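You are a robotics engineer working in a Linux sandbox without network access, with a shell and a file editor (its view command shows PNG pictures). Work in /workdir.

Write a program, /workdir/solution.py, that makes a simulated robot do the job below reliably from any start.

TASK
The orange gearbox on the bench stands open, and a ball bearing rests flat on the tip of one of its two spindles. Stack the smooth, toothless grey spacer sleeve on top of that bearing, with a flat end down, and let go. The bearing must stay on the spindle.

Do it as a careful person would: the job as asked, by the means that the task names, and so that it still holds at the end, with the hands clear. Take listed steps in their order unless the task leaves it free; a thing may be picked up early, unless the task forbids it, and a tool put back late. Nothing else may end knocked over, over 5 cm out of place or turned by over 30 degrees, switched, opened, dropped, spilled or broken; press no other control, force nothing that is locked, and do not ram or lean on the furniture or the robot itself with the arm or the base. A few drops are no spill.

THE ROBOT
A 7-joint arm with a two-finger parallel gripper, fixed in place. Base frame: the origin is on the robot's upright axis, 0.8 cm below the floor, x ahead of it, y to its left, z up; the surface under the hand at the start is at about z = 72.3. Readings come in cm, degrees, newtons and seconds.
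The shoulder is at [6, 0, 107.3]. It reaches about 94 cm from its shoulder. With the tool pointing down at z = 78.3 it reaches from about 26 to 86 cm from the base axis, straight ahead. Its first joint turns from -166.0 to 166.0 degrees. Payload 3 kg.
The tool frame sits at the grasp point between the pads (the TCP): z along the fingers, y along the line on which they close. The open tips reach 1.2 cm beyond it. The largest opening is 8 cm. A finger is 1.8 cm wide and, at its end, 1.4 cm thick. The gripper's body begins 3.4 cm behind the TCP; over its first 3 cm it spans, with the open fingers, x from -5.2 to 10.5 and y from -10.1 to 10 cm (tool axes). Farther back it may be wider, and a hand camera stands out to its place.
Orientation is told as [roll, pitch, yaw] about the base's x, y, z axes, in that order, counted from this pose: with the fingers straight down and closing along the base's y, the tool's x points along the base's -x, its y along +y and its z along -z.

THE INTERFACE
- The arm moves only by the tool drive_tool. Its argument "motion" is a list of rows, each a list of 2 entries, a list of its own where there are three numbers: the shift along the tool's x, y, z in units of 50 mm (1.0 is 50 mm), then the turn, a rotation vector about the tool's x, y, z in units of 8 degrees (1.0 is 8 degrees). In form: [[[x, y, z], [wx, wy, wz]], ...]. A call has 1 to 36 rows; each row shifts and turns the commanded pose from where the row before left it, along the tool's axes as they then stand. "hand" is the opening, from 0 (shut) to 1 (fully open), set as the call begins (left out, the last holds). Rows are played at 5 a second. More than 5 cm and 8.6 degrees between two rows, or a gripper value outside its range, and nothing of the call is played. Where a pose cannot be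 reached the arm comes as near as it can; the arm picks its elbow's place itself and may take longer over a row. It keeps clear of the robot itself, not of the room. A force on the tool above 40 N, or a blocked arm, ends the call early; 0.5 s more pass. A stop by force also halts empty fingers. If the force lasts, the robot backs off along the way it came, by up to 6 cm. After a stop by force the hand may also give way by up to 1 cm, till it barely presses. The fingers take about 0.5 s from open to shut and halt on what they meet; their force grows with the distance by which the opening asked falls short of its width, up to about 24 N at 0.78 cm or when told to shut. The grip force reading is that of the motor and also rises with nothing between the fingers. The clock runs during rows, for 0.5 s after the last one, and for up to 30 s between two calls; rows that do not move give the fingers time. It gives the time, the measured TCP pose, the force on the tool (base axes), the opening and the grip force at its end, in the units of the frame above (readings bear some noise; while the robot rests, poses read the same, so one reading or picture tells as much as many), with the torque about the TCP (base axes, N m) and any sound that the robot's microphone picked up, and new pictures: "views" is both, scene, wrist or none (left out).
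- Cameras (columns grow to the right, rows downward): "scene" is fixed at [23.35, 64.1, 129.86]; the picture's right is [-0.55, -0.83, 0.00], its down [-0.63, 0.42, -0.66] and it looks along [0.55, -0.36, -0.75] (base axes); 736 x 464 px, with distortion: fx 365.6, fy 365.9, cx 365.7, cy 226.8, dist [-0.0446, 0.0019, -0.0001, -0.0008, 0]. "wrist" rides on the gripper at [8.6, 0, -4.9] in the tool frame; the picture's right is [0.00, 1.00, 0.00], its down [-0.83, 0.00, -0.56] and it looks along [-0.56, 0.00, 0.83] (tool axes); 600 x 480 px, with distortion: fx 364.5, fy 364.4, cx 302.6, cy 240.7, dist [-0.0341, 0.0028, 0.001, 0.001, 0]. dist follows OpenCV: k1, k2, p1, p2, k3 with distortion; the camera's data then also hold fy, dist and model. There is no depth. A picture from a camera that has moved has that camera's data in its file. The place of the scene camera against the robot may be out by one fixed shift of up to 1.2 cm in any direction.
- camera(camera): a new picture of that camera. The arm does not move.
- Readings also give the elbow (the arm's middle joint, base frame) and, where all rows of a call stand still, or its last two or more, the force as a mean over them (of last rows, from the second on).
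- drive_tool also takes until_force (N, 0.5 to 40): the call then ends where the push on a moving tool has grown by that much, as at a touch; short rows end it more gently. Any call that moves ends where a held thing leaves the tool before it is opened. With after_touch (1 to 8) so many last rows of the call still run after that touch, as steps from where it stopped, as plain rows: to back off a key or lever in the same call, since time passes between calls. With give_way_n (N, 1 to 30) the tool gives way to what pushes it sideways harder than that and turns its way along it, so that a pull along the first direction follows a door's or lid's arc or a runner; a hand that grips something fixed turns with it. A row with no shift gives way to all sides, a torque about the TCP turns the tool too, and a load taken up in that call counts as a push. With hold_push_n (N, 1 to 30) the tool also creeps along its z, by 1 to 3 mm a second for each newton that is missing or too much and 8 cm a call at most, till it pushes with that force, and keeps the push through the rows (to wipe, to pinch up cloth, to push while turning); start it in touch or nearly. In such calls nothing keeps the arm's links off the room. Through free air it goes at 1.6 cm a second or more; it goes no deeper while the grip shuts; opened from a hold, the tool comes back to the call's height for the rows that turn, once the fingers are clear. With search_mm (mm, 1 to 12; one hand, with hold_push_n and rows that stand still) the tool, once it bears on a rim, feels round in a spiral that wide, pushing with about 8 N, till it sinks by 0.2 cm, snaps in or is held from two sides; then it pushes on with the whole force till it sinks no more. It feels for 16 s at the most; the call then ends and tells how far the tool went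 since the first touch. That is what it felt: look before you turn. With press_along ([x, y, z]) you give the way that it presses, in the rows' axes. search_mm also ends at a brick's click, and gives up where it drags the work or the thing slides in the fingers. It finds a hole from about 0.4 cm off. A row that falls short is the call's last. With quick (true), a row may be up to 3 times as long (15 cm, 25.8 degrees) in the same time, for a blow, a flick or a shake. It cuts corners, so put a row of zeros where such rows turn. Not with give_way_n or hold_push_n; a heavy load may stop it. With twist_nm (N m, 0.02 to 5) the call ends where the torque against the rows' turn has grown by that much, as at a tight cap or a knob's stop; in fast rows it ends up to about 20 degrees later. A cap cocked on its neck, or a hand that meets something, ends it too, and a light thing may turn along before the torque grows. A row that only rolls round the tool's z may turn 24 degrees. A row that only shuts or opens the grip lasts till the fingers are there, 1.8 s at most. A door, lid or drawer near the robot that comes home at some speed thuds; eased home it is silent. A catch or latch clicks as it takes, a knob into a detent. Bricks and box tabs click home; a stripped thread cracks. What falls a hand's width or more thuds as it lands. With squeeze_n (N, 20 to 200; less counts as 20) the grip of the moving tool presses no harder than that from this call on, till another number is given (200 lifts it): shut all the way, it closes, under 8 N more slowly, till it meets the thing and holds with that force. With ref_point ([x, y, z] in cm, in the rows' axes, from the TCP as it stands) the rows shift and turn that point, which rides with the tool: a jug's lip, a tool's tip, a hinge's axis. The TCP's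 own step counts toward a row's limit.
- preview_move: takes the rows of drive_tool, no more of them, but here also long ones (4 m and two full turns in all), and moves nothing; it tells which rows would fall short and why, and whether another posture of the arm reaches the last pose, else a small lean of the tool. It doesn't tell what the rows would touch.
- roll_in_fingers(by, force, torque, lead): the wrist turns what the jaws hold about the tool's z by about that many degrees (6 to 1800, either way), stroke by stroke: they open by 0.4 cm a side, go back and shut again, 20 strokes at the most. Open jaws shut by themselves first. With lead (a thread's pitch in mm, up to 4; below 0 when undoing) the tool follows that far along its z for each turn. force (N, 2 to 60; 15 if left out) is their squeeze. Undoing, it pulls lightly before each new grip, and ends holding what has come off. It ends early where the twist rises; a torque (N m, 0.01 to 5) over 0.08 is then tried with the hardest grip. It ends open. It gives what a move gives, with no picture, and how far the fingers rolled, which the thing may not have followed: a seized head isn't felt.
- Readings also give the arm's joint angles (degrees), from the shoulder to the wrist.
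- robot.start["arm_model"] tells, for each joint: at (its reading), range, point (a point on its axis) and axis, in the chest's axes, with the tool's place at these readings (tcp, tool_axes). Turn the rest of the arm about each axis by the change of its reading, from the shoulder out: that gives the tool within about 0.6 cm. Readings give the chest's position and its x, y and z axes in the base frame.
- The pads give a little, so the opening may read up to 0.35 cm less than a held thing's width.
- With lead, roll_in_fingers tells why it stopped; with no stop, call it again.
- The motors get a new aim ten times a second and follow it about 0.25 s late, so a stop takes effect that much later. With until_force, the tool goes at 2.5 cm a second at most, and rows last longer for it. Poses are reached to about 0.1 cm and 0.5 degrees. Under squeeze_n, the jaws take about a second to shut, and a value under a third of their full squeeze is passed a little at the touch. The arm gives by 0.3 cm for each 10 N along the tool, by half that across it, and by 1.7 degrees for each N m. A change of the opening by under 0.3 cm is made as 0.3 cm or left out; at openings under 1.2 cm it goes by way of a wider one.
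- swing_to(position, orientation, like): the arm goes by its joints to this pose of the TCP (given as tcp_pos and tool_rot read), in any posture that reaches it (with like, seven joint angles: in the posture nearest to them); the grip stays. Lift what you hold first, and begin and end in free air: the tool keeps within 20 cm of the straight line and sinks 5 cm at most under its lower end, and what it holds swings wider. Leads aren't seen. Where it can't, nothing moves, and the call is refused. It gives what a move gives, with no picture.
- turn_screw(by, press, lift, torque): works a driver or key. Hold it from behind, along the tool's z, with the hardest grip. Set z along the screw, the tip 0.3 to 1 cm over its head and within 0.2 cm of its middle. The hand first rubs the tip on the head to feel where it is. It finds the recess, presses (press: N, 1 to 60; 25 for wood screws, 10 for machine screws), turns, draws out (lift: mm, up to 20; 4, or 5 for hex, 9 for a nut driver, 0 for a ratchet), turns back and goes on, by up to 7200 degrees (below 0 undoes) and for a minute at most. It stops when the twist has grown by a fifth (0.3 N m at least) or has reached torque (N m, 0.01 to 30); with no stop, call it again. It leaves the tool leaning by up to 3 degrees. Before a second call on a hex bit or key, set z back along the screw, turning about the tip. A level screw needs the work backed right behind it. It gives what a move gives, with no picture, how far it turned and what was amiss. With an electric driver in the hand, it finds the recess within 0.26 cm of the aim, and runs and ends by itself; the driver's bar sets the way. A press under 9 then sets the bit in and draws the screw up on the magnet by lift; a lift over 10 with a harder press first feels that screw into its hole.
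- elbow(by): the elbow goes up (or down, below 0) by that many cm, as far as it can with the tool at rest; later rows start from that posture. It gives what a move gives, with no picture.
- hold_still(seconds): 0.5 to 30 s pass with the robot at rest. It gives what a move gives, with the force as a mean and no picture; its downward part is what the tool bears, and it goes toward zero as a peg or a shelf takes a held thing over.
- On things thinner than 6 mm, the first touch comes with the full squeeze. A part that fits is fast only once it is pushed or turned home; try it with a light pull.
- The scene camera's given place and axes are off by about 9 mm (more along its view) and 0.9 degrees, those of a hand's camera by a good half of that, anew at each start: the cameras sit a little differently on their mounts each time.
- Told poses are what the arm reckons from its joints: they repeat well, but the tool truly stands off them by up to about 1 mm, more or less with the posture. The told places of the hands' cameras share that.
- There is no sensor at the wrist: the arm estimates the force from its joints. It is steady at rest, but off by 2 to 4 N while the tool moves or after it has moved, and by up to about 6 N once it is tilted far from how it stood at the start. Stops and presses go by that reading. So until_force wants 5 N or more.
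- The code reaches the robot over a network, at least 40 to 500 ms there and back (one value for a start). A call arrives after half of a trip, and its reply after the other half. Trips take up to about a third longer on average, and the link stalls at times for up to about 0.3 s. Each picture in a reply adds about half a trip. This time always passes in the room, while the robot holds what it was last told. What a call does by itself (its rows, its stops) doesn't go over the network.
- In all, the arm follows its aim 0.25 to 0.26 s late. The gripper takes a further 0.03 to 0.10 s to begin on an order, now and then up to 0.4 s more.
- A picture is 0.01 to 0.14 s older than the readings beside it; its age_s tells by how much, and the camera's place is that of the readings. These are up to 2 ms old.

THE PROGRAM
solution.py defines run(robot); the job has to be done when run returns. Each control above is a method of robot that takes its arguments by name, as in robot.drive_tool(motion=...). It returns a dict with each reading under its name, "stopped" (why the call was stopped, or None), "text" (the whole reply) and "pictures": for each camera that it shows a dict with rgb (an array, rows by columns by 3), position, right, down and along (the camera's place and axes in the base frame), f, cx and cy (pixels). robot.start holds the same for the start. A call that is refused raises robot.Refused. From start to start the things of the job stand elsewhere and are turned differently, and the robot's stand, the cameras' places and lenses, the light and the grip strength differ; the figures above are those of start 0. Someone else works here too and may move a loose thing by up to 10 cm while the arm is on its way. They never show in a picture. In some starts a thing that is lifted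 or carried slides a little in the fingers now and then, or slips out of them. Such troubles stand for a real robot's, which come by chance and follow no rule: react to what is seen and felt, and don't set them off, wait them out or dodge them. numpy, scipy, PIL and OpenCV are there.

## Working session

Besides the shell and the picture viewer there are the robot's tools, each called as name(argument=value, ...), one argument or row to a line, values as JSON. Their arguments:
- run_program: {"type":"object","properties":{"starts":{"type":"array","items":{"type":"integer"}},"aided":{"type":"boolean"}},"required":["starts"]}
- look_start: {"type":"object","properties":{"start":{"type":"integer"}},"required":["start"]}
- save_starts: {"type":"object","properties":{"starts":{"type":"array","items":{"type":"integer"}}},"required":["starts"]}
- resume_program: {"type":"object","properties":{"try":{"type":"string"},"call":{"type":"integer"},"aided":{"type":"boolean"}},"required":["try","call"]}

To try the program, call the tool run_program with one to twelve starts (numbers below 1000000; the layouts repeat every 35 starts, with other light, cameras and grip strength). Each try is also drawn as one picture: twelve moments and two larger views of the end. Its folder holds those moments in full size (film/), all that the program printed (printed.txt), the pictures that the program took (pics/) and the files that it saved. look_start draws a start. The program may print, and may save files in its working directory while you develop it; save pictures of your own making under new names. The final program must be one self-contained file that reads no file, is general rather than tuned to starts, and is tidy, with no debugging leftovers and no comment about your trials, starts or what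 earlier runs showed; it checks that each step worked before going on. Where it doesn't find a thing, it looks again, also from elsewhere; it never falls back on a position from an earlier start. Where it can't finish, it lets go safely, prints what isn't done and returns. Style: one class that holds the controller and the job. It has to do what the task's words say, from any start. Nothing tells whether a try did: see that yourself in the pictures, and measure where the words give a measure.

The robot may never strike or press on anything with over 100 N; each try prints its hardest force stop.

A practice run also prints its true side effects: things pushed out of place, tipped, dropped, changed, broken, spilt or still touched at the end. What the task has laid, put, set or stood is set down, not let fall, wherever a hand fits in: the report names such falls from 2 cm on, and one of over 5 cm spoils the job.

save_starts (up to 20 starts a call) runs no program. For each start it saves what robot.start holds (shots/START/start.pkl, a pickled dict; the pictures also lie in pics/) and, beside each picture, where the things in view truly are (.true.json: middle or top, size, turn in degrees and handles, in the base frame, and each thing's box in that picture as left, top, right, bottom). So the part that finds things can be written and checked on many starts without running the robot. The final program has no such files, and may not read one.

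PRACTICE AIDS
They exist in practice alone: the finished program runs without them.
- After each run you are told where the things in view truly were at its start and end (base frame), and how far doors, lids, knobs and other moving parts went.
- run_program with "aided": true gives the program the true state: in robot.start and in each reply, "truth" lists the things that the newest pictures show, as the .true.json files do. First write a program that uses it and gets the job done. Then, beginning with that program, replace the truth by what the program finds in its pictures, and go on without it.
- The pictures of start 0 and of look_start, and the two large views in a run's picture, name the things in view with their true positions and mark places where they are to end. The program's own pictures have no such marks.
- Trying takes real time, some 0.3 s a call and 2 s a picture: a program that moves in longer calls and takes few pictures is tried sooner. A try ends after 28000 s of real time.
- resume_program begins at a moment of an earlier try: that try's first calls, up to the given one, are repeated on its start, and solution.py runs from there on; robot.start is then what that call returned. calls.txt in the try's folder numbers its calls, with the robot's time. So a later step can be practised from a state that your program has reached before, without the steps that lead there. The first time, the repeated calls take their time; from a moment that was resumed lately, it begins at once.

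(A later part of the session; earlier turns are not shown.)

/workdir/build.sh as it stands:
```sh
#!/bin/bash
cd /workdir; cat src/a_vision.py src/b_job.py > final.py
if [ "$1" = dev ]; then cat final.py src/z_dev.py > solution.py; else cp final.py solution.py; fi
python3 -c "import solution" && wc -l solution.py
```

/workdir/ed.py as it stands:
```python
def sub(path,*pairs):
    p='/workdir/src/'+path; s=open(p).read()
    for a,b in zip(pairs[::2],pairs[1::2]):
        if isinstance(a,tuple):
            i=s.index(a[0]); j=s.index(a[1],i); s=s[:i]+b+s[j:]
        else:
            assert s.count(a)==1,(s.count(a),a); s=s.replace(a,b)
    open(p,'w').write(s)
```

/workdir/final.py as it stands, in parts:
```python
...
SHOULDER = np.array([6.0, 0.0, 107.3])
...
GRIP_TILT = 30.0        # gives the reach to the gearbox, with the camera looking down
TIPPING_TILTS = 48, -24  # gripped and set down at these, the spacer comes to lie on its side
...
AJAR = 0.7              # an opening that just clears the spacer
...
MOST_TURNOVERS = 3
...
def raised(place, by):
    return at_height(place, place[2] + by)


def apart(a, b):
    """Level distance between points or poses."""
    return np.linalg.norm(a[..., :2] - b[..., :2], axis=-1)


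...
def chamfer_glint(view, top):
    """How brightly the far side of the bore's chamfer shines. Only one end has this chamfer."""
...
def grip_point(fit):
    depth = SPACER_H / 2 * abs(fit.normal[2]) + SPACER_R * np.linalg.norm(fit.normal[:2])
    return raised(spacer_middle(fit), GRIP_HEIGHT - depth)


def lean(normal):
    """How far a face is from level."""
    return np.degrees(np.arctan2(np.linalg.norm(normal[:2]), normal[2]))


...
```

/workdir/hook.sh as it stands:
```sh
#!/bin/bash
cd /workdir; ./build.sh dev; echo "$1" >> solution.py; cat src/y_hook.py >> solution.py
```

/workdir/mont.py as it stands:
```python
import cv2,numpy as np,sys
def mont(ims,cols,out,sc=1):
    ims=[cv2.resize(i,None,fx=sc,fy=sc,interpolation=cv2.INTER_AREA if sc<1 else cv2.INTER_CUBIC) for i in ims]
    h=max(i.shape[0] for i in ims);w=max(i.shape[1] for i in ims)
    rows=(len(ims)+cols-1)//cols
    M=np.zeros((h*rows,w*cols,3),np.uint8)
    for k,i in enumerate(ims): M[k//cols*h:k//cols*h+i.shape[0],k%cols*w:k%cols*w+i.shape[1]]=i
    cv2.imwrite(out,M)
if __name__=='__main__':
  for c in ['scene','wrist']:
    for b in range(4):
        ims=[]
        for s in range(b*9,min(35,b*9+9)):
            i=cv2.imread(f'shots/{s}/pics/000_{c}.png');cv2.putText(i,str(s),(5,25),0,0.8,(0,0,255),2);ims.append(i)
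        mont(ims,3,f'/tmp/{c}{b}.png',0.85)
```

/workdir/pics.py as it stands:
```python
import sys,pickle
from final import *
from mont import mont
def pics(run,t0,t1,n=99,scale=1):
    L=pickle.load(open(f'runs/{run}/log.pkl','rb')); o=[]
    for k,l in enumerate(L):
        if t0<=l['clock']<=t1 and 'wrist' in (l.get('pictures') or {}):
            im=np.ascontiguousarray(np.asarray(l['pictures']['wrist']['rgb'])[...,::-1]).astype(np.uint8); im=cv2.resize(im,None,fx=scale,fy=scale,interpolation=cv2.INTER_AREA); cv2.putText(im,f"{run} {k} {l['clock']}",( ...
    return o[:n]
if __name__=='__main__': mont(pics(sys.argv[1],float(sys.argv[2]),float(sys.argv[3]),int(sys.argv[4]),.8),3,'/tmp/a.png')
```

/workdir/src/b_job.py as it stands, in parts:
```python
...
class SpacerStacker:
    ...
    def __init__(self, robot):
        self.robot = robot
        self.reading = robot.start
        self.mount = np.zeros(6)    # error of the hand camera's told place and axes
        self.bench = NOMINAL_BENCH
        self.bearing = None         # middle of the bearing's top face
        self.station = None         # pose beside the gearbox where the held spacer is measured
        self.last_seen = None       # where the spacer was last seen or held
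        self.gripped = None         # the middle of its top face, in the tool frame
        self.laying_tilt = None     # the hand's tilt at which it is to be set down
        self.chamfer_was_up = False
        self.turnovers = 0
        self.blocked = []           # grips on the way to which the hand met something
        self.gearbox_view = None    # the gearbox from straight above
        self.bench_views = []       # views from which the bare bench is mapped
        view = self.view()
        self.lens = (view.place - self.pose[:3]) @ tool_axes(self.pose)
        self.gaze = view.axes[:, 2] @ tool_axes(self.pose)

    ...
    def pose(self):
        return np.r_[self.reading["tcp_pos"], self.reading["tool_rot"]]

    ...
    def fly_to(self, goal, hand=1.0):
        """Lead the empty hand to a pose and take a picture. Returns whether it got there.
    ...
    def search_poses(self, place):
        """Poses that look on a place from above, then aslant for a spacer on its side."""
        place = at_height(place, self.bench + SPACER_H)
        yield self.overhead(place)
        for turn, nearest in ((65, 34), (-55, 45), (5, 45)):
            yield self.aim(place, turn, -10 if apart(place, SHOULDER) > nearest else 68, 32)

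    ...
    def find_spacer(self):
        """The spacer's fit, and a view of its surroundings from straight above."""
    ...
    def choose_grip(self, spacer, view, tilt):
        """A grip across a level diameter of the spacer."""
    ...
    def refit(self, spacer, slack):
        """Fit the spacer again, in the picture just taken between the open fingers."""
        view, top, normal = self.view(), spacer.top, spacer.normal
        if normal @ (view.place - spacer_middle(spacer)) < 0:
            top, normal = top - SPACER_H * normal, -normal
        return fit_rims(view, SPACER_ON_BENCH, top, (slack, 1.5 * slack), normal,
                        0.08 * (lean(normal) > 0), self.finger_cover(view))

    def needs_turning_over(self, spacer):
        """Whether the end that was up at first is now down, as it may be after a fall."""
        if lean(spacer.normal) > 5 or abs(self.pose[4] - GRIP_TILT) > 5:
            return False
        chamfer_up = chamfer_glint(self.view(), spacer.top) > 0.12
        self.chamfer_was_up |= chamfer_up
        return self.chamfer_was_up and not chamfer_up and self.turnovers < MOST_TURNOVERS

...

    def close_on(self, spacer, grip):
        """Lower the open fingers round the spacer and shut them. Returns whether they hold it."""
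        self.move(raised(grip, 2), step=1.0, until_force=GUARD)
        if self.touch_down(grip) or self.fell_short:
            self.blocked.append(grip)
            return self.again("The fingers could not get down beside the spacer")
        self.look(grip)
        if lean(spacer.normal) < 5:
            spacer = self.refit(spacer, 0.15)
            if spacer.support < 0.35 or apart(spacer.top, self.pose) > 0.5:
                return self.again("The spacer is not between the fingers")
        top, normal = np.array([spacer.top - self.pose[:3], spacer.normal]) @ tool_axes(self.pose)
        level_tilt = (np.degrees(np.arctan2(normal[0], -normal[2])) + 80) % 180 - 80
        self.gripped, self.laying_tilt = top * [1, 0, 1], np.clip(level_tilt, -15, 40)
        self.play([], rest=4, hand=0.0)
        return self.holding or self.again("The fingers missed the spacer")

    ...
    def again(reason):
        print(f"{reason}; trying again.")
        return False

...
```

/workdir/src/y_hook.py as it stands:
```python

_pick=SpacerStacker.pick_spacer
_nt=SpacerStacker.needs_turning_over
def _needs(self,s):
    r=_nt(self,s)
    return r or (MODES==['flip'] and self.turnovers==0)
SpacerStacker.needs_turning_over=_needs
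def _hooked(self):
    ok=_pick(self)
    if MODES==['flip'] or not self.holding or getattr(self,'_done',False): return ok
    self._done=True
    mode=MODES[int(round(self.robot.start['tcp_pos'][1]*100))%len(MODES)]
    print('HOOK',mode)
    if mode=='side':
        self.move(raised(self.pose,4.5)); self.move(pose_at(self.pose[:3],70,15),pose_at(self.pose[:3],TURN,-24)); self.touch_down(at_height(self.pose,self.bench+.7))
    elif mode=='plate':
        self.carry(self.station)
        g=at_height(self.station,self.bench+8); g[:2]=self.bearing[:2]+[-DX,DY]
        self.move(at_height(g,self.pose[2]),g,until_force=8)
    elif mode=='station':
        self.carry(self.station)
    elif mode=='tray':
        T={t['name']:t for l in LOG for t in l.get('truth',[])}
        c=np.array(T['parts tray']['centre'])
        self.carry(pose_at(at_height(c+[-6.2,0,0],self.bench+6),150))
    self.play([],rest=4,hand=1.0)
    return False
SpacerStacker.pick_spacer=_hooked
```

```bash
cd /workdir && for s in 102 335 373 17; do echo seed $s; WILD=1 python3 mock.py $s 0.5 1.99 7; done
```

```text
seed 102
empty_hand [43, 67, 86, 0, 15, 85] [26, 8, 42, 148, -37, 34, -51] 
fly_to [45, 70, 88, 0, 30, 49] [37, 17, 41, 130, -33, 66, -19] 
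fly_to [45, 70, 88, 0, 30, 49] [37, 17, 41, 130, -33, 66, -19] 
fly_to [39, 49, 93, 0, -10, 83] [25, -14, 23, 157, 26, 37, -105] 
fly_to [39, 49, 93, 0, -10, 83] [25, -14, 23, 157, 26, 37, -105] 
fly_to [54, 52, 90, 0, 68, -40] [19, 54, 30, 79, 13, 110, 37] 
fly_to [54, 52, 90, 0, 68, -40] [19, 54, 30, 79, 13, 110, 37] 
fly_to [58, 68, 90, 0, 62, 3] [69, 77, 1, 24, -4, 141, -3] out of reach
fly_to [57, 68, 91, 0, 65, 3] [69, 76, 1, 24, -5, 144, -4] out of reach
seed 335
measure_bearing [74, 45, 82, 0, 30, 180] [26, 49, 17, 96, -50, 10, -143] 
fly_to [46, 85, 89, 0, 30, 61] [62, 15, 31, 130, -35, 62, -28] 
fly_to [46, 85, 89, 0, 30, 61] [62, 15, 31, 130, -35, 62, -28] 
fly_to [41, 65, 93, 0, -10, 82] [46, -10, 17, 153, 22, 37, -101] 
fly_to [41, 65, 93, 0, -10, 82] [46, -10, 17, 153, 22, 37, -101] 
fly_to [56, 67, 90, 0, 68, -41] [41, 56, 22, 70, 18, 114, 36] 
fly_to [56, 67, 90, 0, 68, -41] [41, 56, 22, 70, 18, 114, 36] 
fly_to [59, 82, 90, 0, 55, 3] [82, 66, 3, 42, -4, 128, -2] out of reach
fly_to [59, 83, 91, 0, 60, 3] [88, 75, -15, 25, 8, 140, -7] out of reach
seed 373
empty_hand [41, 60, 87, 0, 30, 45] [44, 11, 23, 136, -25, 61, -20] 
fly_to [44, 63, 90, 0, 30, 43] [45, 11, 25, 131, -24, 66, -21] 
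fly_to [44, 63, 90, 0, 30, 43] [45, 11, 25, 131, -24, 66, -21] 
fly_to [38, 42, 94, 0, -10, 83] [39, -17, 1, 159, 16, 39, -99] 
fly_to [38, 42, 94, 0, -10, 83] [39, -17, 1, 159, 16, 39, -99] 
fly_to [53, 45, 91, 0, 68, -40] [22, 47, 15, 82, 22, 112, 30] 
fly_to [53, 45, 91, 0, 68, -40] [22, 47, 15, 82, 22, 112, 30] 
fly_to [56, 62, 92, 0, 67, 4] [63, 72, 0, 32, -4, 143, -4] out of reach
fly_to [57, 62, 93, 0, 66, 3] [62, 71, 3, 32, -5, 143, -3] out of reach
seed 17
measure_bearing [80, 25, 83, 0, 30, 180] [4, 58, 26, 80, -49, 20, -150] 
fly_to [46, 10, 90, 0, 30, 58] [3, 12, 15, 131, -29, 62, -31] 
fly_to [46, 10, 90, 0, 30, 58] [3, 12, 15, 131, -29, 62, -31] 
fly_to [41, -10, 94, 0, -10, 82] [-10, -12, -3, 154, 15, 38, -96] 
fly_to [41, -10, 94, 0, -10, 82] [-10, -12, -3, 154, 15, 38, -96] 
fly_to [56, -7, 91, 0, 68, -41] [-24, 52, 7, 72, 27, 117, 30] 
fly_to [56, -7, 91, 0, 68, -41] [-24, 52, 7, 72, 27, 117, 30] 
fly_to [60, 8, 92, 0, 54, 4] [13, 71, -12, 30, 6, 133, -7] out of reach
fly_to [59, 8, 93, 0, 57, 3] [4, 71, 17, 30, -16, 137, 1] out of reach
```

```bash
cd /workdir && python3 - <<'E'
from ed import sub
sub('b_job.py','((65, 34), (-55, 45), (5, 45))','((55, 36), (-48, 45))')
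E
./build.sh; WILD=1 python3 mock.py 720 0.5 1.99
```

```text
984 solution.py
done 720 of 720 first short Counter({'swing:untangle': 186, 'short:lower_onto_bearing': 6, 'short:stack_stands': 3, 'short:stack': 1, 'short:close_on': 1, 'short:touch_down': 1}) rows 562.0 carry 67.5
j3 [31. 47. 53. 60.] j5 [ 59.  81.  87. 111.]
failed [] short [(0, 'untangle'), (1, 'untangle'), (3, 'untangle'), (5, 'untangle'), (6, 'untangle'), (10, 'untangle'), (18, 'untangle'), (19, 'untangle'), (20, 'untangle'), (21, 'untangle'), (29, 'untangle'), (36, 'untangle'), (40, 'untangle'), (41, 'untangle'), (43, 'untangle')]
```

```bash
cd /workdir && python3 - <<'E'
from ed import sub
sub('b_job.py','spacer.top) > 0.12','spacer.top) > 0.25')
E
./build.sh; python3 pics.py 012_start3 14 45 6
```

```text
984 solution.py
```

View /tmp/a.png

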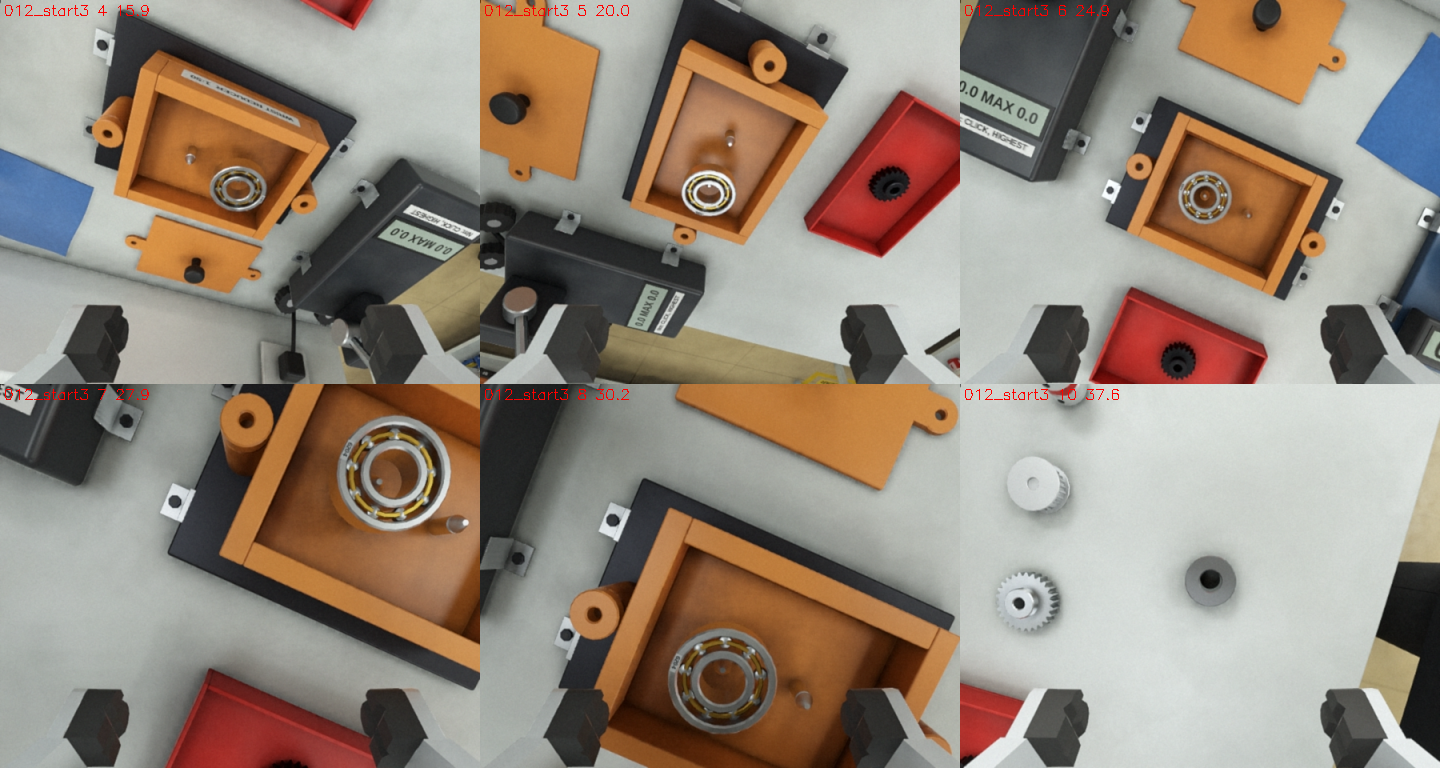

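```bash
cd /workdir && ./hook.sh "MODES=['station']"
```

```text
1022 solution.py
```

run_program(
  starts=[3,10,23,30],
  aided=true,
)

```text
start 3: the program ran to its end; ended at 133 s after 39 calls; force stops 0; side effects: none; picture: runs/021_start3/film.png
truly, at the start (base frame, cm): twenty-two millimetre bearing spacer middle [40.3, 1.7, 73.4], turned -101.0 degrees; ball bearing middle [77.3, 29.7, 79.1], turned 178.0 degrees; new spur gear middle [55.6, 7.2, 73.3], turned 178.0 degrees; reducer pinion middle [58.1, 25.1, 73.6], turned 178.0 degrees; parts tray middle [58.1, 25.1, 73.6], turned -92.0 degrees; twenty-four-tooth timing pulley middle [56.3, -2.9, 73.3], turned 178.0 degrees; sockets drawer middle [41.9, 29.2, 60.7], slid to 0.0 (shut 0.0, open 33.6); shaft coupling middle [56.0, -11.9, 74.3], turned 178.0 degrees
truly, at the end (base frame, cm): twenty-two millimetre bearing spacer middle [77.3, 29.7, 80.9], turned -155.0 degrees; ball bearing middle [77.3, 29.7, 79.1], turned 178.0 degrees; click wrench middle [83.4, 49.9, 95.7], turned to -0.0 degrees (shut 0.0, open 32.0); reducer pinion middle [58.1, 25.1, 73.6], turned 178.0 degrees; parts tray middle [58.1, 25.1, 73.6], turned -92.0 degrees; new spur gear middle [55.6, 7.2, 73.3], turned 178.0 degrees; reducer cover middle [96.4, 30.9, 74.1], turned -92.0 degrees; thumb screw middle [98.9, 46.5, 73.5], turned 174.0 degrees; twenty-four-tooth timing pulley middle [56.3, -2.9, 73.3], turned 178.0 degrees; sockets drawer middle [41.9, 29.2, 60.7], slid to 0.0 (shut 0.0, open 33.6); wiping cloth middle [94.7, 7.6, 72.4], its own corners [[88.7, 16.2, 72.4], [86.2, 2.4, 72.3], [100.3, -0.9, 72.4], [103.1, 13.4, 72.6]], 100% lying open; thumb screw middle [99.7, 53.9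, 73.5], turned -179.0 degrees
truly, parts that move: sockets drawer slides from 0 (shut) to 336 (open) mm: 0 at the start, 0 to 0 on the way, 0 at the end; click wrench setting dial turns from 0 (shut) to 120 (open) degrees: 0 at the start, 0 to 0 on the way, 0 at the end; click wrench turns from 0 (shut) to 32 (open) degrees: -0 at the start, -0 to -0 on the way, -0 at the end; fingers drawer slides from 0 (shut) to 336 (open) mm: 0 at the start, 0 to 0 on the way, 0 at the end; screws drawer slides from 0 (shut) to 336 (open) mm: 0 at the start, 0 to 0 on the way, 0 at the end; flanges drawer slides from 0 (shut) to 336 (open) mm: 0 at the start, 0 to 0 on the way, 0 at the end

start 10: the program ran to its end; ended at 178 s after 53 calls; force stops 0; side effects: none; picture: runs/021_start10/film.png
truly, at the start (base frame, cm): twenty-two millimetre bearing spacer middle [42.7, 56.7, 72.7], turned -86.0 degrees; ball bearing middle [78.1, 44.2, 78.4], turned -176.0 degrees; new spur gear middle [57.3, 40.4, 72.6], turned -176.0 degrees; twenty-four-tooth timing pulley middle [59.0, 30.5, 72.6], turned -176.0 degrees; shaft coupling middle [59.6, 21.5, 73.6], turned -176.0 degrees; reducer pinion middle [58.1, 58.5, 72.9], turned -176.0 degrees; parts tray middle [58.1, 58.5, 72.8], turned -86.0 degrees
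truly, at the end (base frame, cm): twenty-two millimetre bearing spacer middle [78.2, 44.1, 80.2], turned 37.0 degrees; ball bearing middle [78.1, 44.2, 78.4], turned -176.0 degrees; click wrench setting dial middle [83.4, 63.2, 93.2], turned to 0.0 degrees (shut 0.0, open 120.0); new spur gear middle [57.3, 40.4, 72.6], turned -176.0 degrees; click wrench middle [82.3, 64.9, 94.9], turned to -0.0 degrees (shut 0.0, open 32.0); reducer pinion middle [58.1, 58.5, 72.9], turned -176.0 degrees; parts tray middle [58.1, 58.5, 72.8], turned -86.0 degrees; twenty-four-tooth timing pulley middle [59.0, 30.5, 72.6], turned -176.0 degrees; shaft coupling middle [59.6, 21.5, 73.6], turned -176.0 degrees; reducer cover middle [97.0, 47.3, 73.3], turned -86.0 degrees; thumb screw middle [98.0, 63.0, 72.8], turned 180.0 degrees; wiping cloth middle [97.7, 23.9, 71.7], its own corners [[90.8, 31.9, 71.7], [89.7, 17.9, 71.6], [104.1, 16.0, 71.7], [105.4, 30.6, 71.8]], 100% lying open
truly, parts that move: click wrench setting dial turns from 0 (shut) to 120 (open) degrees: 0 at the start, 0 to 0 on the way, 0 at the end; click wrench turns from 0 (shut) to 32 (open) degrees: -0 at the start, -0 to -0 on the way, -0 at the end

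start 23: the program ran to its end; ended at 123 s after 36 calls; force stops 0; side effects: none; picture: runs/021_start23/film.png
truly, at the start (base frame, cm): twenty-two millimetre bearing spacer middle [34.4, 30.4, 71.7], turned -161.0 degrees; ball bearing middle [83.4, 38.7, 77.4], turned 179.0 degrees; reducer pinion middle [45.7, 37.2, 71.9], turned 179.0 degrees; parts tray middle [45.7, 37.2, 71.8], turned -91.0 degrees; new spur gear middle [43.4, 19.3, 71.6], turned 179.0 degrees
truly, at the end (base frame, cm): twenty-two millimetre bearing spacer middle [83.5, 38.8, 79.2], turned 87.0 degrees; ball bearing middle [83.4, 38.7, 77.4], turned 179.0 degrees; click wrench setting dial middle [90.3, 57.2, 92.2], turned to 0.0 degrees (shut 0.0, open 120.0); click wrench middle [89.3, 59.0, 93.9], turned to -0.0 degrees (shut 0.0, open 32.0); reducer pinion middle [45.7, 37.2, 71.9], turned 179.0 degrees; parts tray middle [45.7, 37.2, 71.8], turned -91.0 degrees; reducer cover middle [102.5, 40.2, 72.3], turned -91.0 degrees; new spur gear middle [43.4, 19.3, 71.6], turned 179.0 degrees; sockets drawer middle [48.1, 37.8, 59.0], slid to 0.0 (shut 0.0, open 33.6); thumb screw middle [104.8, 55.8, 71.8], turned 175.0 degrees; wiping cloth middle [101.2, 16.8, 70.6], its own corners [[95.0, 25.4, 70.6], [92.7, 11.5, 70.6], [106.9, 8.4, 70.6], [109.4, 22.8, 70.8]], 100% lying open
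truly, parts that move: click wrench setting dial turns from 0 (shut) to 120 (open) degrees: 0 at the start, 0 to 0 on the way, 0 at the end; click wrench turns from 0 (shut) to 32 (open) degrees: -0 at the start, -0 to -0 on the way, -0 at the end; belt pluck button slides from 0 (shut) to 4 (open) mm: -0 at the start, -0 to -0 on the way, -0 at the end; sockets drawer slides from 0 (shut) to 336 (open) mm: 0 at the start, 0 to 0 on the way, 0 at the end; fingers drawer slides from 0 (shut) to 336 (open) mm: 0 at the start, 0 to 0 on the way, 0 at the end

start 30: the program ran to its end; ended at 185 s after 62 calls; force stops 0; side effects: none; picture: runs/021_start30/film.png
truly, at the start (base frame, cm): twenty-two millimetre bearing spacer middle [35.2, 47.7, 72.4], turned 71.0 degrees; shaft coupling middle [58.8, 6.4, 73.3], turned -180.0 degrees; twenty-four-tooth timing pulley middle [58.7, 15.4, 72.3], turned -180.0 degrees; gripper finger middle [60.6, -6.6, 73.1], turned -88.0 degrees; gripper finger middle [65.9, -6.5, 73.1], turned -90.0 degrees; new spur gear middle [57.7, 25.4, 72.3], turned -180.0 degrees; encoder battery middle [62.2, -20.2, 73.8], turned -82.0 degrees; belt pluck button middle [80.6, 5.6, 73.5], slid to -0.0 (shut 0.0, open 0.4); encoder battery middle [62.2, -25.5, 73.8], turned -101.0 degrees; tension carriage middle [87.2, -2.7, 74.6], slid to 0.0 (shut -0.4, open 0.4)
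truly, at the end (base frame, cm): twenty-two millimetre bearing spacer middle [81.8, 45.8, 79.9], turned 161.0 degrees; ball bearing middle [81.8, 45.8, 78.1], turned -180.0 degrees; reducer pinion middle [59.5, 43.4, 72.6], turned -180.0 degrees; click wrench setting dial middle [88.2, 64.4, 92.9], turned to 0.0 degrees (shut 0.0, open 120.0); parts tray middle [59.5, 43.4, 72.6], turned -90.0 degrees; click wrench middle [87.1, 66.2, 94.7], turned to -0.0 degrees (shut 0.0, open 32.0); new spur gear middle [57.7, 25.4, 72.3], turned -180.0 degrees; reducer cover middle [100.8, 47.7, 73.1], turned -90.0 degrees; sockets drawer middle [46.5, 43.9, 59.7], slid to 0.0 (shut 0.0, open 33.6); wiping cloth middle [100.1, 24.4, 71.4], its own corners [[93.8, 32.8, 71.4], [91.8, 18.9, 71.3], [106.0, 16.1, 71.4], [108.2, 30.6, 71.6]], 100% lying open
truly, parts that move: belt pluck button slides from 0 (shut) to 4 (open) mm: -0 at the start, -0 to -0 on the way, -0 at the end; tension carriage slides from -4 (shut) to 4 (open) mm: 0 at the start, 0 to 0 on the way, 0 at the end; click wrench turns from 0 (shut) to 32 (open) degrees: -0 at the start, -0 to -0 on the way, -0 at the end; sockets drawer slides from 0 (shut) to 336 (open) mm: 0 at the start, 0 to 0 on the way, 0 at the end; fingers drawer slides from 0 (shut) to 336 (open) mm: 0 at the start, 0 to 0 on the way, 0 at the end; click wrench setting dial turns from 0 (shut) to 120 (open) degrees: 0 at the start, 0 to 0 on the way, 0 at the end
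```

```bash
cd /workdir && for s in 3 10 23 30; do echo == $s; sed -n '/HOOK/,$p' runs/021_start$s/printed.txt | grep -E "^[A-Z]|fit (pick|close)|GLINT|SHORT" | cut -c1-130; done
```

```text
== 3
HOOK station
    fit pick_spacer/find_spacer spacer sup 0.90 moved [ 0.03  0.03 -0.4 ] lean [0. 0.] ERR [0.01, -0.16, -0.53, 0]
    fit pick_spacer/refit spacer sup 0.83 moved [0.05 0.05 0.55] lean [0. 0.] ERR [0.06, -0.12, 0.03, 0]
    GLINT 0.54 [0.06, -0.12, 0.03, 0]
    fit close_on/refit spacer sup 0.84 moved [ 0.01 -0.   -0.  ] lean [0. 0.] ERR [0.07, -0.12, 0.02, 0]
Done: the spacer stands on the bearing, and the hand is clear.
== 10
HOOK station
    fit pick_spacer/find_spacer spacer sup 0.91 moved [-0.11  0.14 -0.04] lean [0. 0.] ERR [-0.07, -0.04, -0.15, 0]
    fit pick_spacer/refit spacer sup 0.76 moved [0.01 0.06 0.09] lean [0. 0.] ERR [-0.06, 0.03, -0.06, 0]
    GLINT 0.08 [-0.06, 0.03, -0.06, 0]
    fit close_on/refit spacer sup 0.80 moved [0.02 0.   0.06] lean [0. 0.] ERR [-0.04, 0.03, -0.0, 0]
The spacer has to be set upright first; trying again.
    fit pick_spacer/find_spacer spacer sup 0.81 moved [-0.05 -0.03  0.32] lean [0. 0.] ERR [-0.05, -0.02, 0.21, 0]
    fit pick_spacer/refit spacer sup 0.88 moved [ 0.01  0.04 -0.27] lean [0. 0.] ERR [-0.04, 0.03, -0.06, 0]
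    GLINT 0.82 [-0.04, 0.03, -0.06, 0]
    fit close_on/refit spacer sup 0.78 moved [ 0.04 -0.02  0.03] lean [0. 0.] ERR [-0.0, 0.01, -0.03, 0]
Done: the spacer stands on the bearing, and the hand is clear.
== 23
HOOK station
    fit pick_spacer/find_spacer spacer sup 0.90 moved [-0.12  0.12  0.03] lean [0. 0.] ERR [-0.04, -0.01, -0.05, 0]
    fit pick_spacer/refit spacer sup 0.80 moved [0.04 0.04 0.02] lean [0. 0.] ERR [-0.0, 0.04, -0.03, 0]
    GLINT 0.41 [-0.0, 0.04, -0.03, 0]
    fit close_on/refit spacer sup 0.84 moved [ 0.01 -0.01  0.07] lean [0. 0.] ERR [0.01, 0.03, 0.04, 0]
Done: the spacer stands on the bearing, and the hand is clear.
== 30
HOOK station
    fit pick_spacer/find_spacer spacer sup 0.92 moved [-0.13  0.1   0.11] lean [0. 0.] ERR [-0.04, -0.12, 0.1, 0]
    fit pick_spacer/refit spacer sup 0.88 moved [ 0.04  0.05 -0.02] lean [0. 0.] ERR [0.0, -0.07, 0.07, 0]
    GLINT 0.18 [0.0, -0.07, 0.07, 0]
    fit close_on/refit spacer sup 0.82 moved [0.04 0.   0.01] lean [0. 0.] ERR [0.05, -0.07, 0.09, 0]
The spacer has to be set upright first; trying again.
    fit pick_spacer/find_spacer spacer sup 0.78 moved [0.01 0.02 0.39] lean [0. 0.] ERR [-0.02, 0.05, 0.37, 0]
    fit pick_spacer/refit spacer sup 0.87 moved [-0.04 -0.02 -0.34] lean [0. 0.] ERR [-0.06, 0.03, 0.03, 0]
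    GLINT 0.82 [-0.06, 0.03, 0.03, 0]
    fit close_on/refit spacer sup 0.85 moved [0.03 0.   0.01] lean [0. 0.] ERR [-0.03, 0.03, 0.04, 0]
Done: the spacer stands on the bearing, and the hand is clear.
```

```bash
cd /workdir && python3 - <<'E'
from ed import sub
sub('b_job.py',
'''        self.chamfer_was_up = False
''','''        self.chamfer_was_up = False
        self.overturned = False     # whether it seemed upside down at the last pick
''',
('    def needs_turning_over','    def close_on'),
'''    def seems_overturned(self, spacer):
        """Whether the end that was up at first seems to be down, as it may be after a fall."""
        if lean(spacer.normal) > 5 or abs(self.pose[4] - GRIP_TILT) > 5:
            return False
        chamfer_up = chamfer_glint(self.view(), spacer.top) > 0.25
        self.chamfer_was_up |= chamfer_up
        return self.chamfer_was_up and not chamfer_up and self.turnovers < MOST_TURNOVERS

    def pick_spacer(self):
        """Grip the spacer. Returns whether it is held so that it can be stacked.

        Dark surroundings dull the chamfer's glint, so the spacer is gripped for
        tipping only if it still seems overturned after being moved to free bench.
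        """
        spacer, view = self.find_spacer()
        may_tip = self.overturned and 36 < apart(spacer.top, SHOULDER) < 61
        self.overturned = False
        for tilt in (GRIP_TILT, TIPPING_TILTS[0]):
            grip = self.choose_grip(spacer, view, tilt)
            if not self.fly_to(raised(grip, 3.3), hand=AJAR):
                self.blocked.append(grip)
                return self.again("The hand could not get near the spacer")
            spacer = self.refit(spacer, 0.3)
            if spacer.support < 0.45:
                return self.again("The spacer is no longer where it was")
            self.overturned |= self.seems_overturned(spacer)
            if not (self.overturned and may_tip):
                break
        if not self.close_on(spacer, np.r_[grip_point(spacer), grip[3:]]):
            return False
        if grip[4] == TIPPING_TILTS[0]:
            self.laying_tilt = TIPPING_TILTS[1]
            self.turnovers += 1
        if self.overturned or abs(self.laying_tilt - GRIP_TILT) > 5:
            return self.again("The spacer has to be set upright first")
        return True

''')
s=open('src/y_hook.py').read().replace('needs_turning_over','seems_overturned'); open('src/y_hook.py','w').write(s)
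E
./hook.sh "MODES=['plate']; DX=8.8; DY=-2"
```

```text
1028 solution.py
```

run_program(
  starts=[3,10,23,30],
  aided=true,
)

```text
start 3: the program ran to its end; ended at 183 s after 54 calls; force stops 0; side effects: spacer tipped; picture: runs/022_start3/film.png
truly, at the start (base frame, cm): twenty-two millimetre bearing spacer middle [40.3, 1.7, 73.4], turned -101.0 degrees; ball bearing middle [77.3, 29.7, 79.1], turned 178.0 degrees; new spur gear middle [55.6, 7.2, 73.3], turned 178.0 degrees; reducer pinion middle [58.1, 25.1, 73.6], turned 178.0 degrees; parts tray middle [58.1, 25.1, 73.6], turned -92.0 degrees; twenty-four-tooth timing pulley middle [56.3, -2.9, 73.3], turned 178.0 degrees; sockets drawer middle [41.9, 29.2, 60.7], slid to 0.0 (shut 0.0, open 33.6); shaft coupling middle [56.0, -11.9, 74.3], turned 178.0 degrees
truly, at the end (base frame, cm): twenty-two millimetre bearing spacer middle [77.3, 29.7, 80.9], turned 25.0 degrees; ball bearing middle [77.3, 29.7, 79.1], turned 178.0 degrees; click wrench middle [83.4, 49.9, 95.7], turned to -0.0 degrees (shut 0.0, open 32.0); reducer pinion middle [57.9, 25.1, 73.6], turned 179.0 degrees; parts tray middle [57.4, 25.0, 73.6], turned -90.0 degrees; new spur gear middle [55.6, 7.2, 73.3], turned 178.0 degrees; reducer cover middle [96.4, 30.9, 74.1], turned -92.0 degrees; thumb screw middle [98.9, 46.5, 73.5], turned 174.0 degrees; twenty-four-tooth timing pulley middle [56.3, -2.9, 73.3], turned 178.0 degrees; sockets drawer middle [41.9, 29.2, 60.7], slid to 0.0 (shut 0.0, open 33.6); wiping cloth middle [94.7, 7.6, 72.4], its own corners [[88.7, 16.2, 72.4], [86.2, 2.4, 72.3], [100.3, -0.9, 72.4], [103.1, 13.4, 72.6]], 100% lying open; thumb screw middle [99.7, 53.9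, 73.5], turned -179.0 degrees
truly, parts that move: sockets drawer slides from 0 (shut) to 336 (open) mm: 0 at the start, 0 to 0 on the way, 0 at the end; click wrench setting dial turns from 0 (shut) to 120 (open) degrees: 0 at the start, 0 to 0 on the way, 0 at the end; click wrench turns from 0 (shut) to 32 (open) degrees: -0 at the start, -0 to -0 on the way, -0 at the end; fingers drawer slides from 0 (shut) to 336 (open) mm: 0 at the start, 0 to 0 on the way, 0 at the end; screws drawer slides from 0 (shut) to 336 (open) mm: 0 at the start, 0 to 0 on the way, 0 at the end; flanges drawer slides from 0 (shut) to 336 (open) mm: 0 at the start, 0 to 0 on the way, 0 at the end

start 10: the program ran to its end; ended at 1227 s after 260 calls; force stops 0; side effects: none; picture: runs/022_start10/film.png
truly, at the start (base frame, cm): twenty-two millimetre bearing spacer middle [42.7, 56.7, 72.7], turned -86.0 degrees; ball bearing middle [78.1, 44.2, 78.4], turned -176.0 degrees; new spur gear middle [57.3, 40.4, 72.6], turned -176.0 degrees; twenty-four-tooth timing pulley middle [59.0, 30.5, 72.6], turned -176.0 degrees; shaft coupling middle [59.6, 21.5, 73.6], turned -176.0 degrees; reducer pinion middle [58.1, 58.5, 72.9], turned -176.0 degrees; parts tray middle [58.1, 58.5, 72.8], turned -86.0 degrees
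truly, at the end (base frame, cm): twenty-two millimetre bearing spacer middle [78.2, 44.2, 80.2], turned 159.0 degrees; ball bearing middle [78.1, 44.2, 78.4], turned -176.0 degrees; click wrench setting dial middle [83.4, 63.2, 93.2], turned to 0.0 degrees (shut 0.0, open 120.0); new spur gear middle [57.3, 40.4, 72.6], turned -176.0 degrees; click wrench middle [82.3, 64.9, 94.9], turned to -0.0 degrees (shut 0.0, open 32.0); reducer pinion middle [57.8, 58.7, 72.9], turned -178.0 degrees; parts tray middle [57.8, 58.8, 72.8], turned -88.0 degrees; twenty-four-tooth timing pulley middle [59.0, 30.5, 72.6], turned -176.0 degrees; shaft coupling middle [59.6, 21.5, 73.6], turned -176.0 degrees; reducer cover middle [97.0, 47.3, 73.3], turned -86.0 degrees; thumb screw middle [98.0, 63.0, 72.8], turned 180.0 degrees; wiping cloth middle [97.7, 23.9, 71.7], its own corners [[90.8, 31.9, 71.7], [89.7, 17.9, 71.6], [104.1, 16.0, 71.7], [105.4, 30.6, 71.8]], 100% lying open
truly, parts that move: click wrench setting dial turns from 0 (shut) to 120 (open) degrees: 0 at the start, 0 to 0 on the way, 0 at the end; click wrench turns from 0 (shut) to 32 (open) degrees: -0 at the start, -0 to -0 on the way, -0 at the end; sockets drawer slides from 0 (shut) to 336 (open) mm: 0 at the start, 0 to 0 on the way, 0 at the end

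start 23: the program ran to its end; ended at 285 s after 95 calls; force stops 0; side effects: none; picture: runs/022_start23/film.png
truly, at the start (base frame, cm): twenty-two millimetre bearing spacer middle [34.4, 30.4, 71.7], turned -161.0 degrees; ball bearing middle [83.4, 38.7, 77.4], turned 179.0 degrees; reducer pinion middle [45.7, 37.2, 71.9], turned 179.0 degrees; parts tray middle [45.7, 37.2, 71.8], turned -91.0 degrees; new spur gear middle [43.4, 19.3, 71.6], turned 179.0 degrees
truly, at the end (base frame, cm): twenty-two millimetre bearing spacer middle [83.4, 38.8, 79.2], turned -90.0 degrees; ball bearing middle [83.4, 38.7, 77.4], turned 179.0 degrees; click wrench setting dial middle [90.3, 57.2, 92.2], turned to 0.0 degrees (shut 0.0, open 120.0); click wrench middle [89.3, 59.0, 93.9], turned to -0.0 degrees (shut 0.0, open 32.0); reducer pinion middle [45.7, 37.2, 71.9], turned 179.0 degrees; parts tray middle [45.7, 37.2, 71.8], turned -91.0 degrees; reducer cover middle [102.5, 40.2, 72.3], turned -91.0 degrees; new spur gear middle [43.4, 19.3, 71.6], turned 179.0 degrees; thumb screw middle [104.8, 55.8, 71.8], turned 175.0 degrees; sockets drawer middle [48.1, 37.8, 59.0], slid to 0.0 (shut 0.0, open 33.6); wiping cloth middle [101.2, 16.8, 70.6], its own corners [[95.0, 25.4, 70.6], [92.7, 11.5, 70.6], [106.9, 8.4, 70.6], [109.4, 22.8, 70.8]], 100% lying open
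truly, parts that move: click wrench setting dial turns from 0 (shut) to 120 (open) degrees: 0 at the start, 0 to 0 on the way, 0 at the end; click wrench turns from 0 (shut) to 32 (open) degrees: -0 at the start, -0 to -0 on the way, -0 at the end; belt pluck button slides from 0 (shut) to 4 (open) mm: -0 at the start, -0 to -0 on the way, -0 at the end; sockets drawer slides from 0 (shut) to 336 (open) mm: 0 at the start, 0 to 0 on the way, 0 at the end; fingers drawer slides from 0 (shut) to 336 (open) mm: 0 at the start, 0 to 0 on the way, 0 at the end; tension carriage slides from -4 (shut) to 4 (open) mm: 0 at the start, 0 to 0 on the way, 0 at the end

start 30: the program ran to its end; ended at 296 s after 97 calls; force stops 0; side effects: none; picture: runs/022_start30/film.png
truly, at the start (base frame, cm): twenty-two millimetre bearing spacer middle [35.2, 47.7, 72.4], turned 71.0 degrees; shaft coupling middle [58.8, 6.4, 73.3], turned -180.0 degrees; twenty-four-tooth timing pulley middle [58.7, 15.4, 72.3], turned -180.0 degrees; gripper finger middle [60.6, -6.6, 73.1], turned -88.0 degrees; gripper finger middle [65.9, -6.5, 73.1], turned -90.0 degrees; new spur gear middle [57.7, 25.4, 72.3], turned -180.0 degrees; encoder battery middle [62.2, -20.2, 73.8], turned -82.0 degrees; belt pluck button middle [80.6, 5.6, 73.5], slid to -0.0 (shut 0.0, open 0.4); encoder battery middle [62.2, -25.5, 73.8], turned -101.0 degrees; tension carriage middle [87.2, -2.7, 74.6], slid to 0.0 (shut -0.4, open 0.4)
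truly, at the end (base frame, cm): twenty-two millimetre bearing spacer middle [81.8, 45.7, 79.9], turned 120.0 degrees; ball bearing middle [81.8, 45.8, 78.1], turned -180.0 degrees; click wrench setting dial middle [88.2, 64.4, 92.9], turned to 0.0 degrees (shut 0.0, open 120.0); reducer pinion middle [59.4, 43.4, 72.6], turned -180.0 degrees; parts tray middle [59.1, 43.4, 72.6], turned -90.0 degrees; click wrench middle [87.1, 66.2, 94.7], turned to -0.0 degrees (shut 0.0, open 32.0); new spur gear middle [57.7, 25.4, 72.3], turned -180.0 degrees; reducer cover middle [100.8, 47.7, 73.1], turned -90.0 degrees; sockets drawer middle [46.5, 43.9, 59.7], slid to 0.0 (shut 0.0, open 33.6); wiping cloth middle [100.1, 24.4, 71.4], its own corners [[93.8, 32.8, 71.4], [91.8, 18.9, 71.3], [106.0, 16.1, 71.4], [108.2, 30.6, 71.6]], 100% lying open
truly, parts that move: belt pluck button slides from 0 (shut) to 4 (open) mm: -0 at the start, -0 to -0 on the way, -0 at the end; tension carriage slides from -4 (shut) to 4 (open) mm: 0 at the start, 0 to 0 on the way, 0 at the end; click wrench turns from 0 (shut) to 32 (open) degrees: -0 at the start, -0 to -0 on the way, -0 at the end; sockets drawer slides from 0 (shut) to 336 (open) mm: 0 at the start, 0 to 0 on the way, 0 at the end; fingers drawer slides from 0 (shut) to 336 (open) mm: 0 at the start, 0 to 0 on the way, 0 at the end; click wrench setting dial turns from 0 (shut) to 120 (open) degrees: 0 at the start, 0 to 0 on the way, 0 at the end
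```

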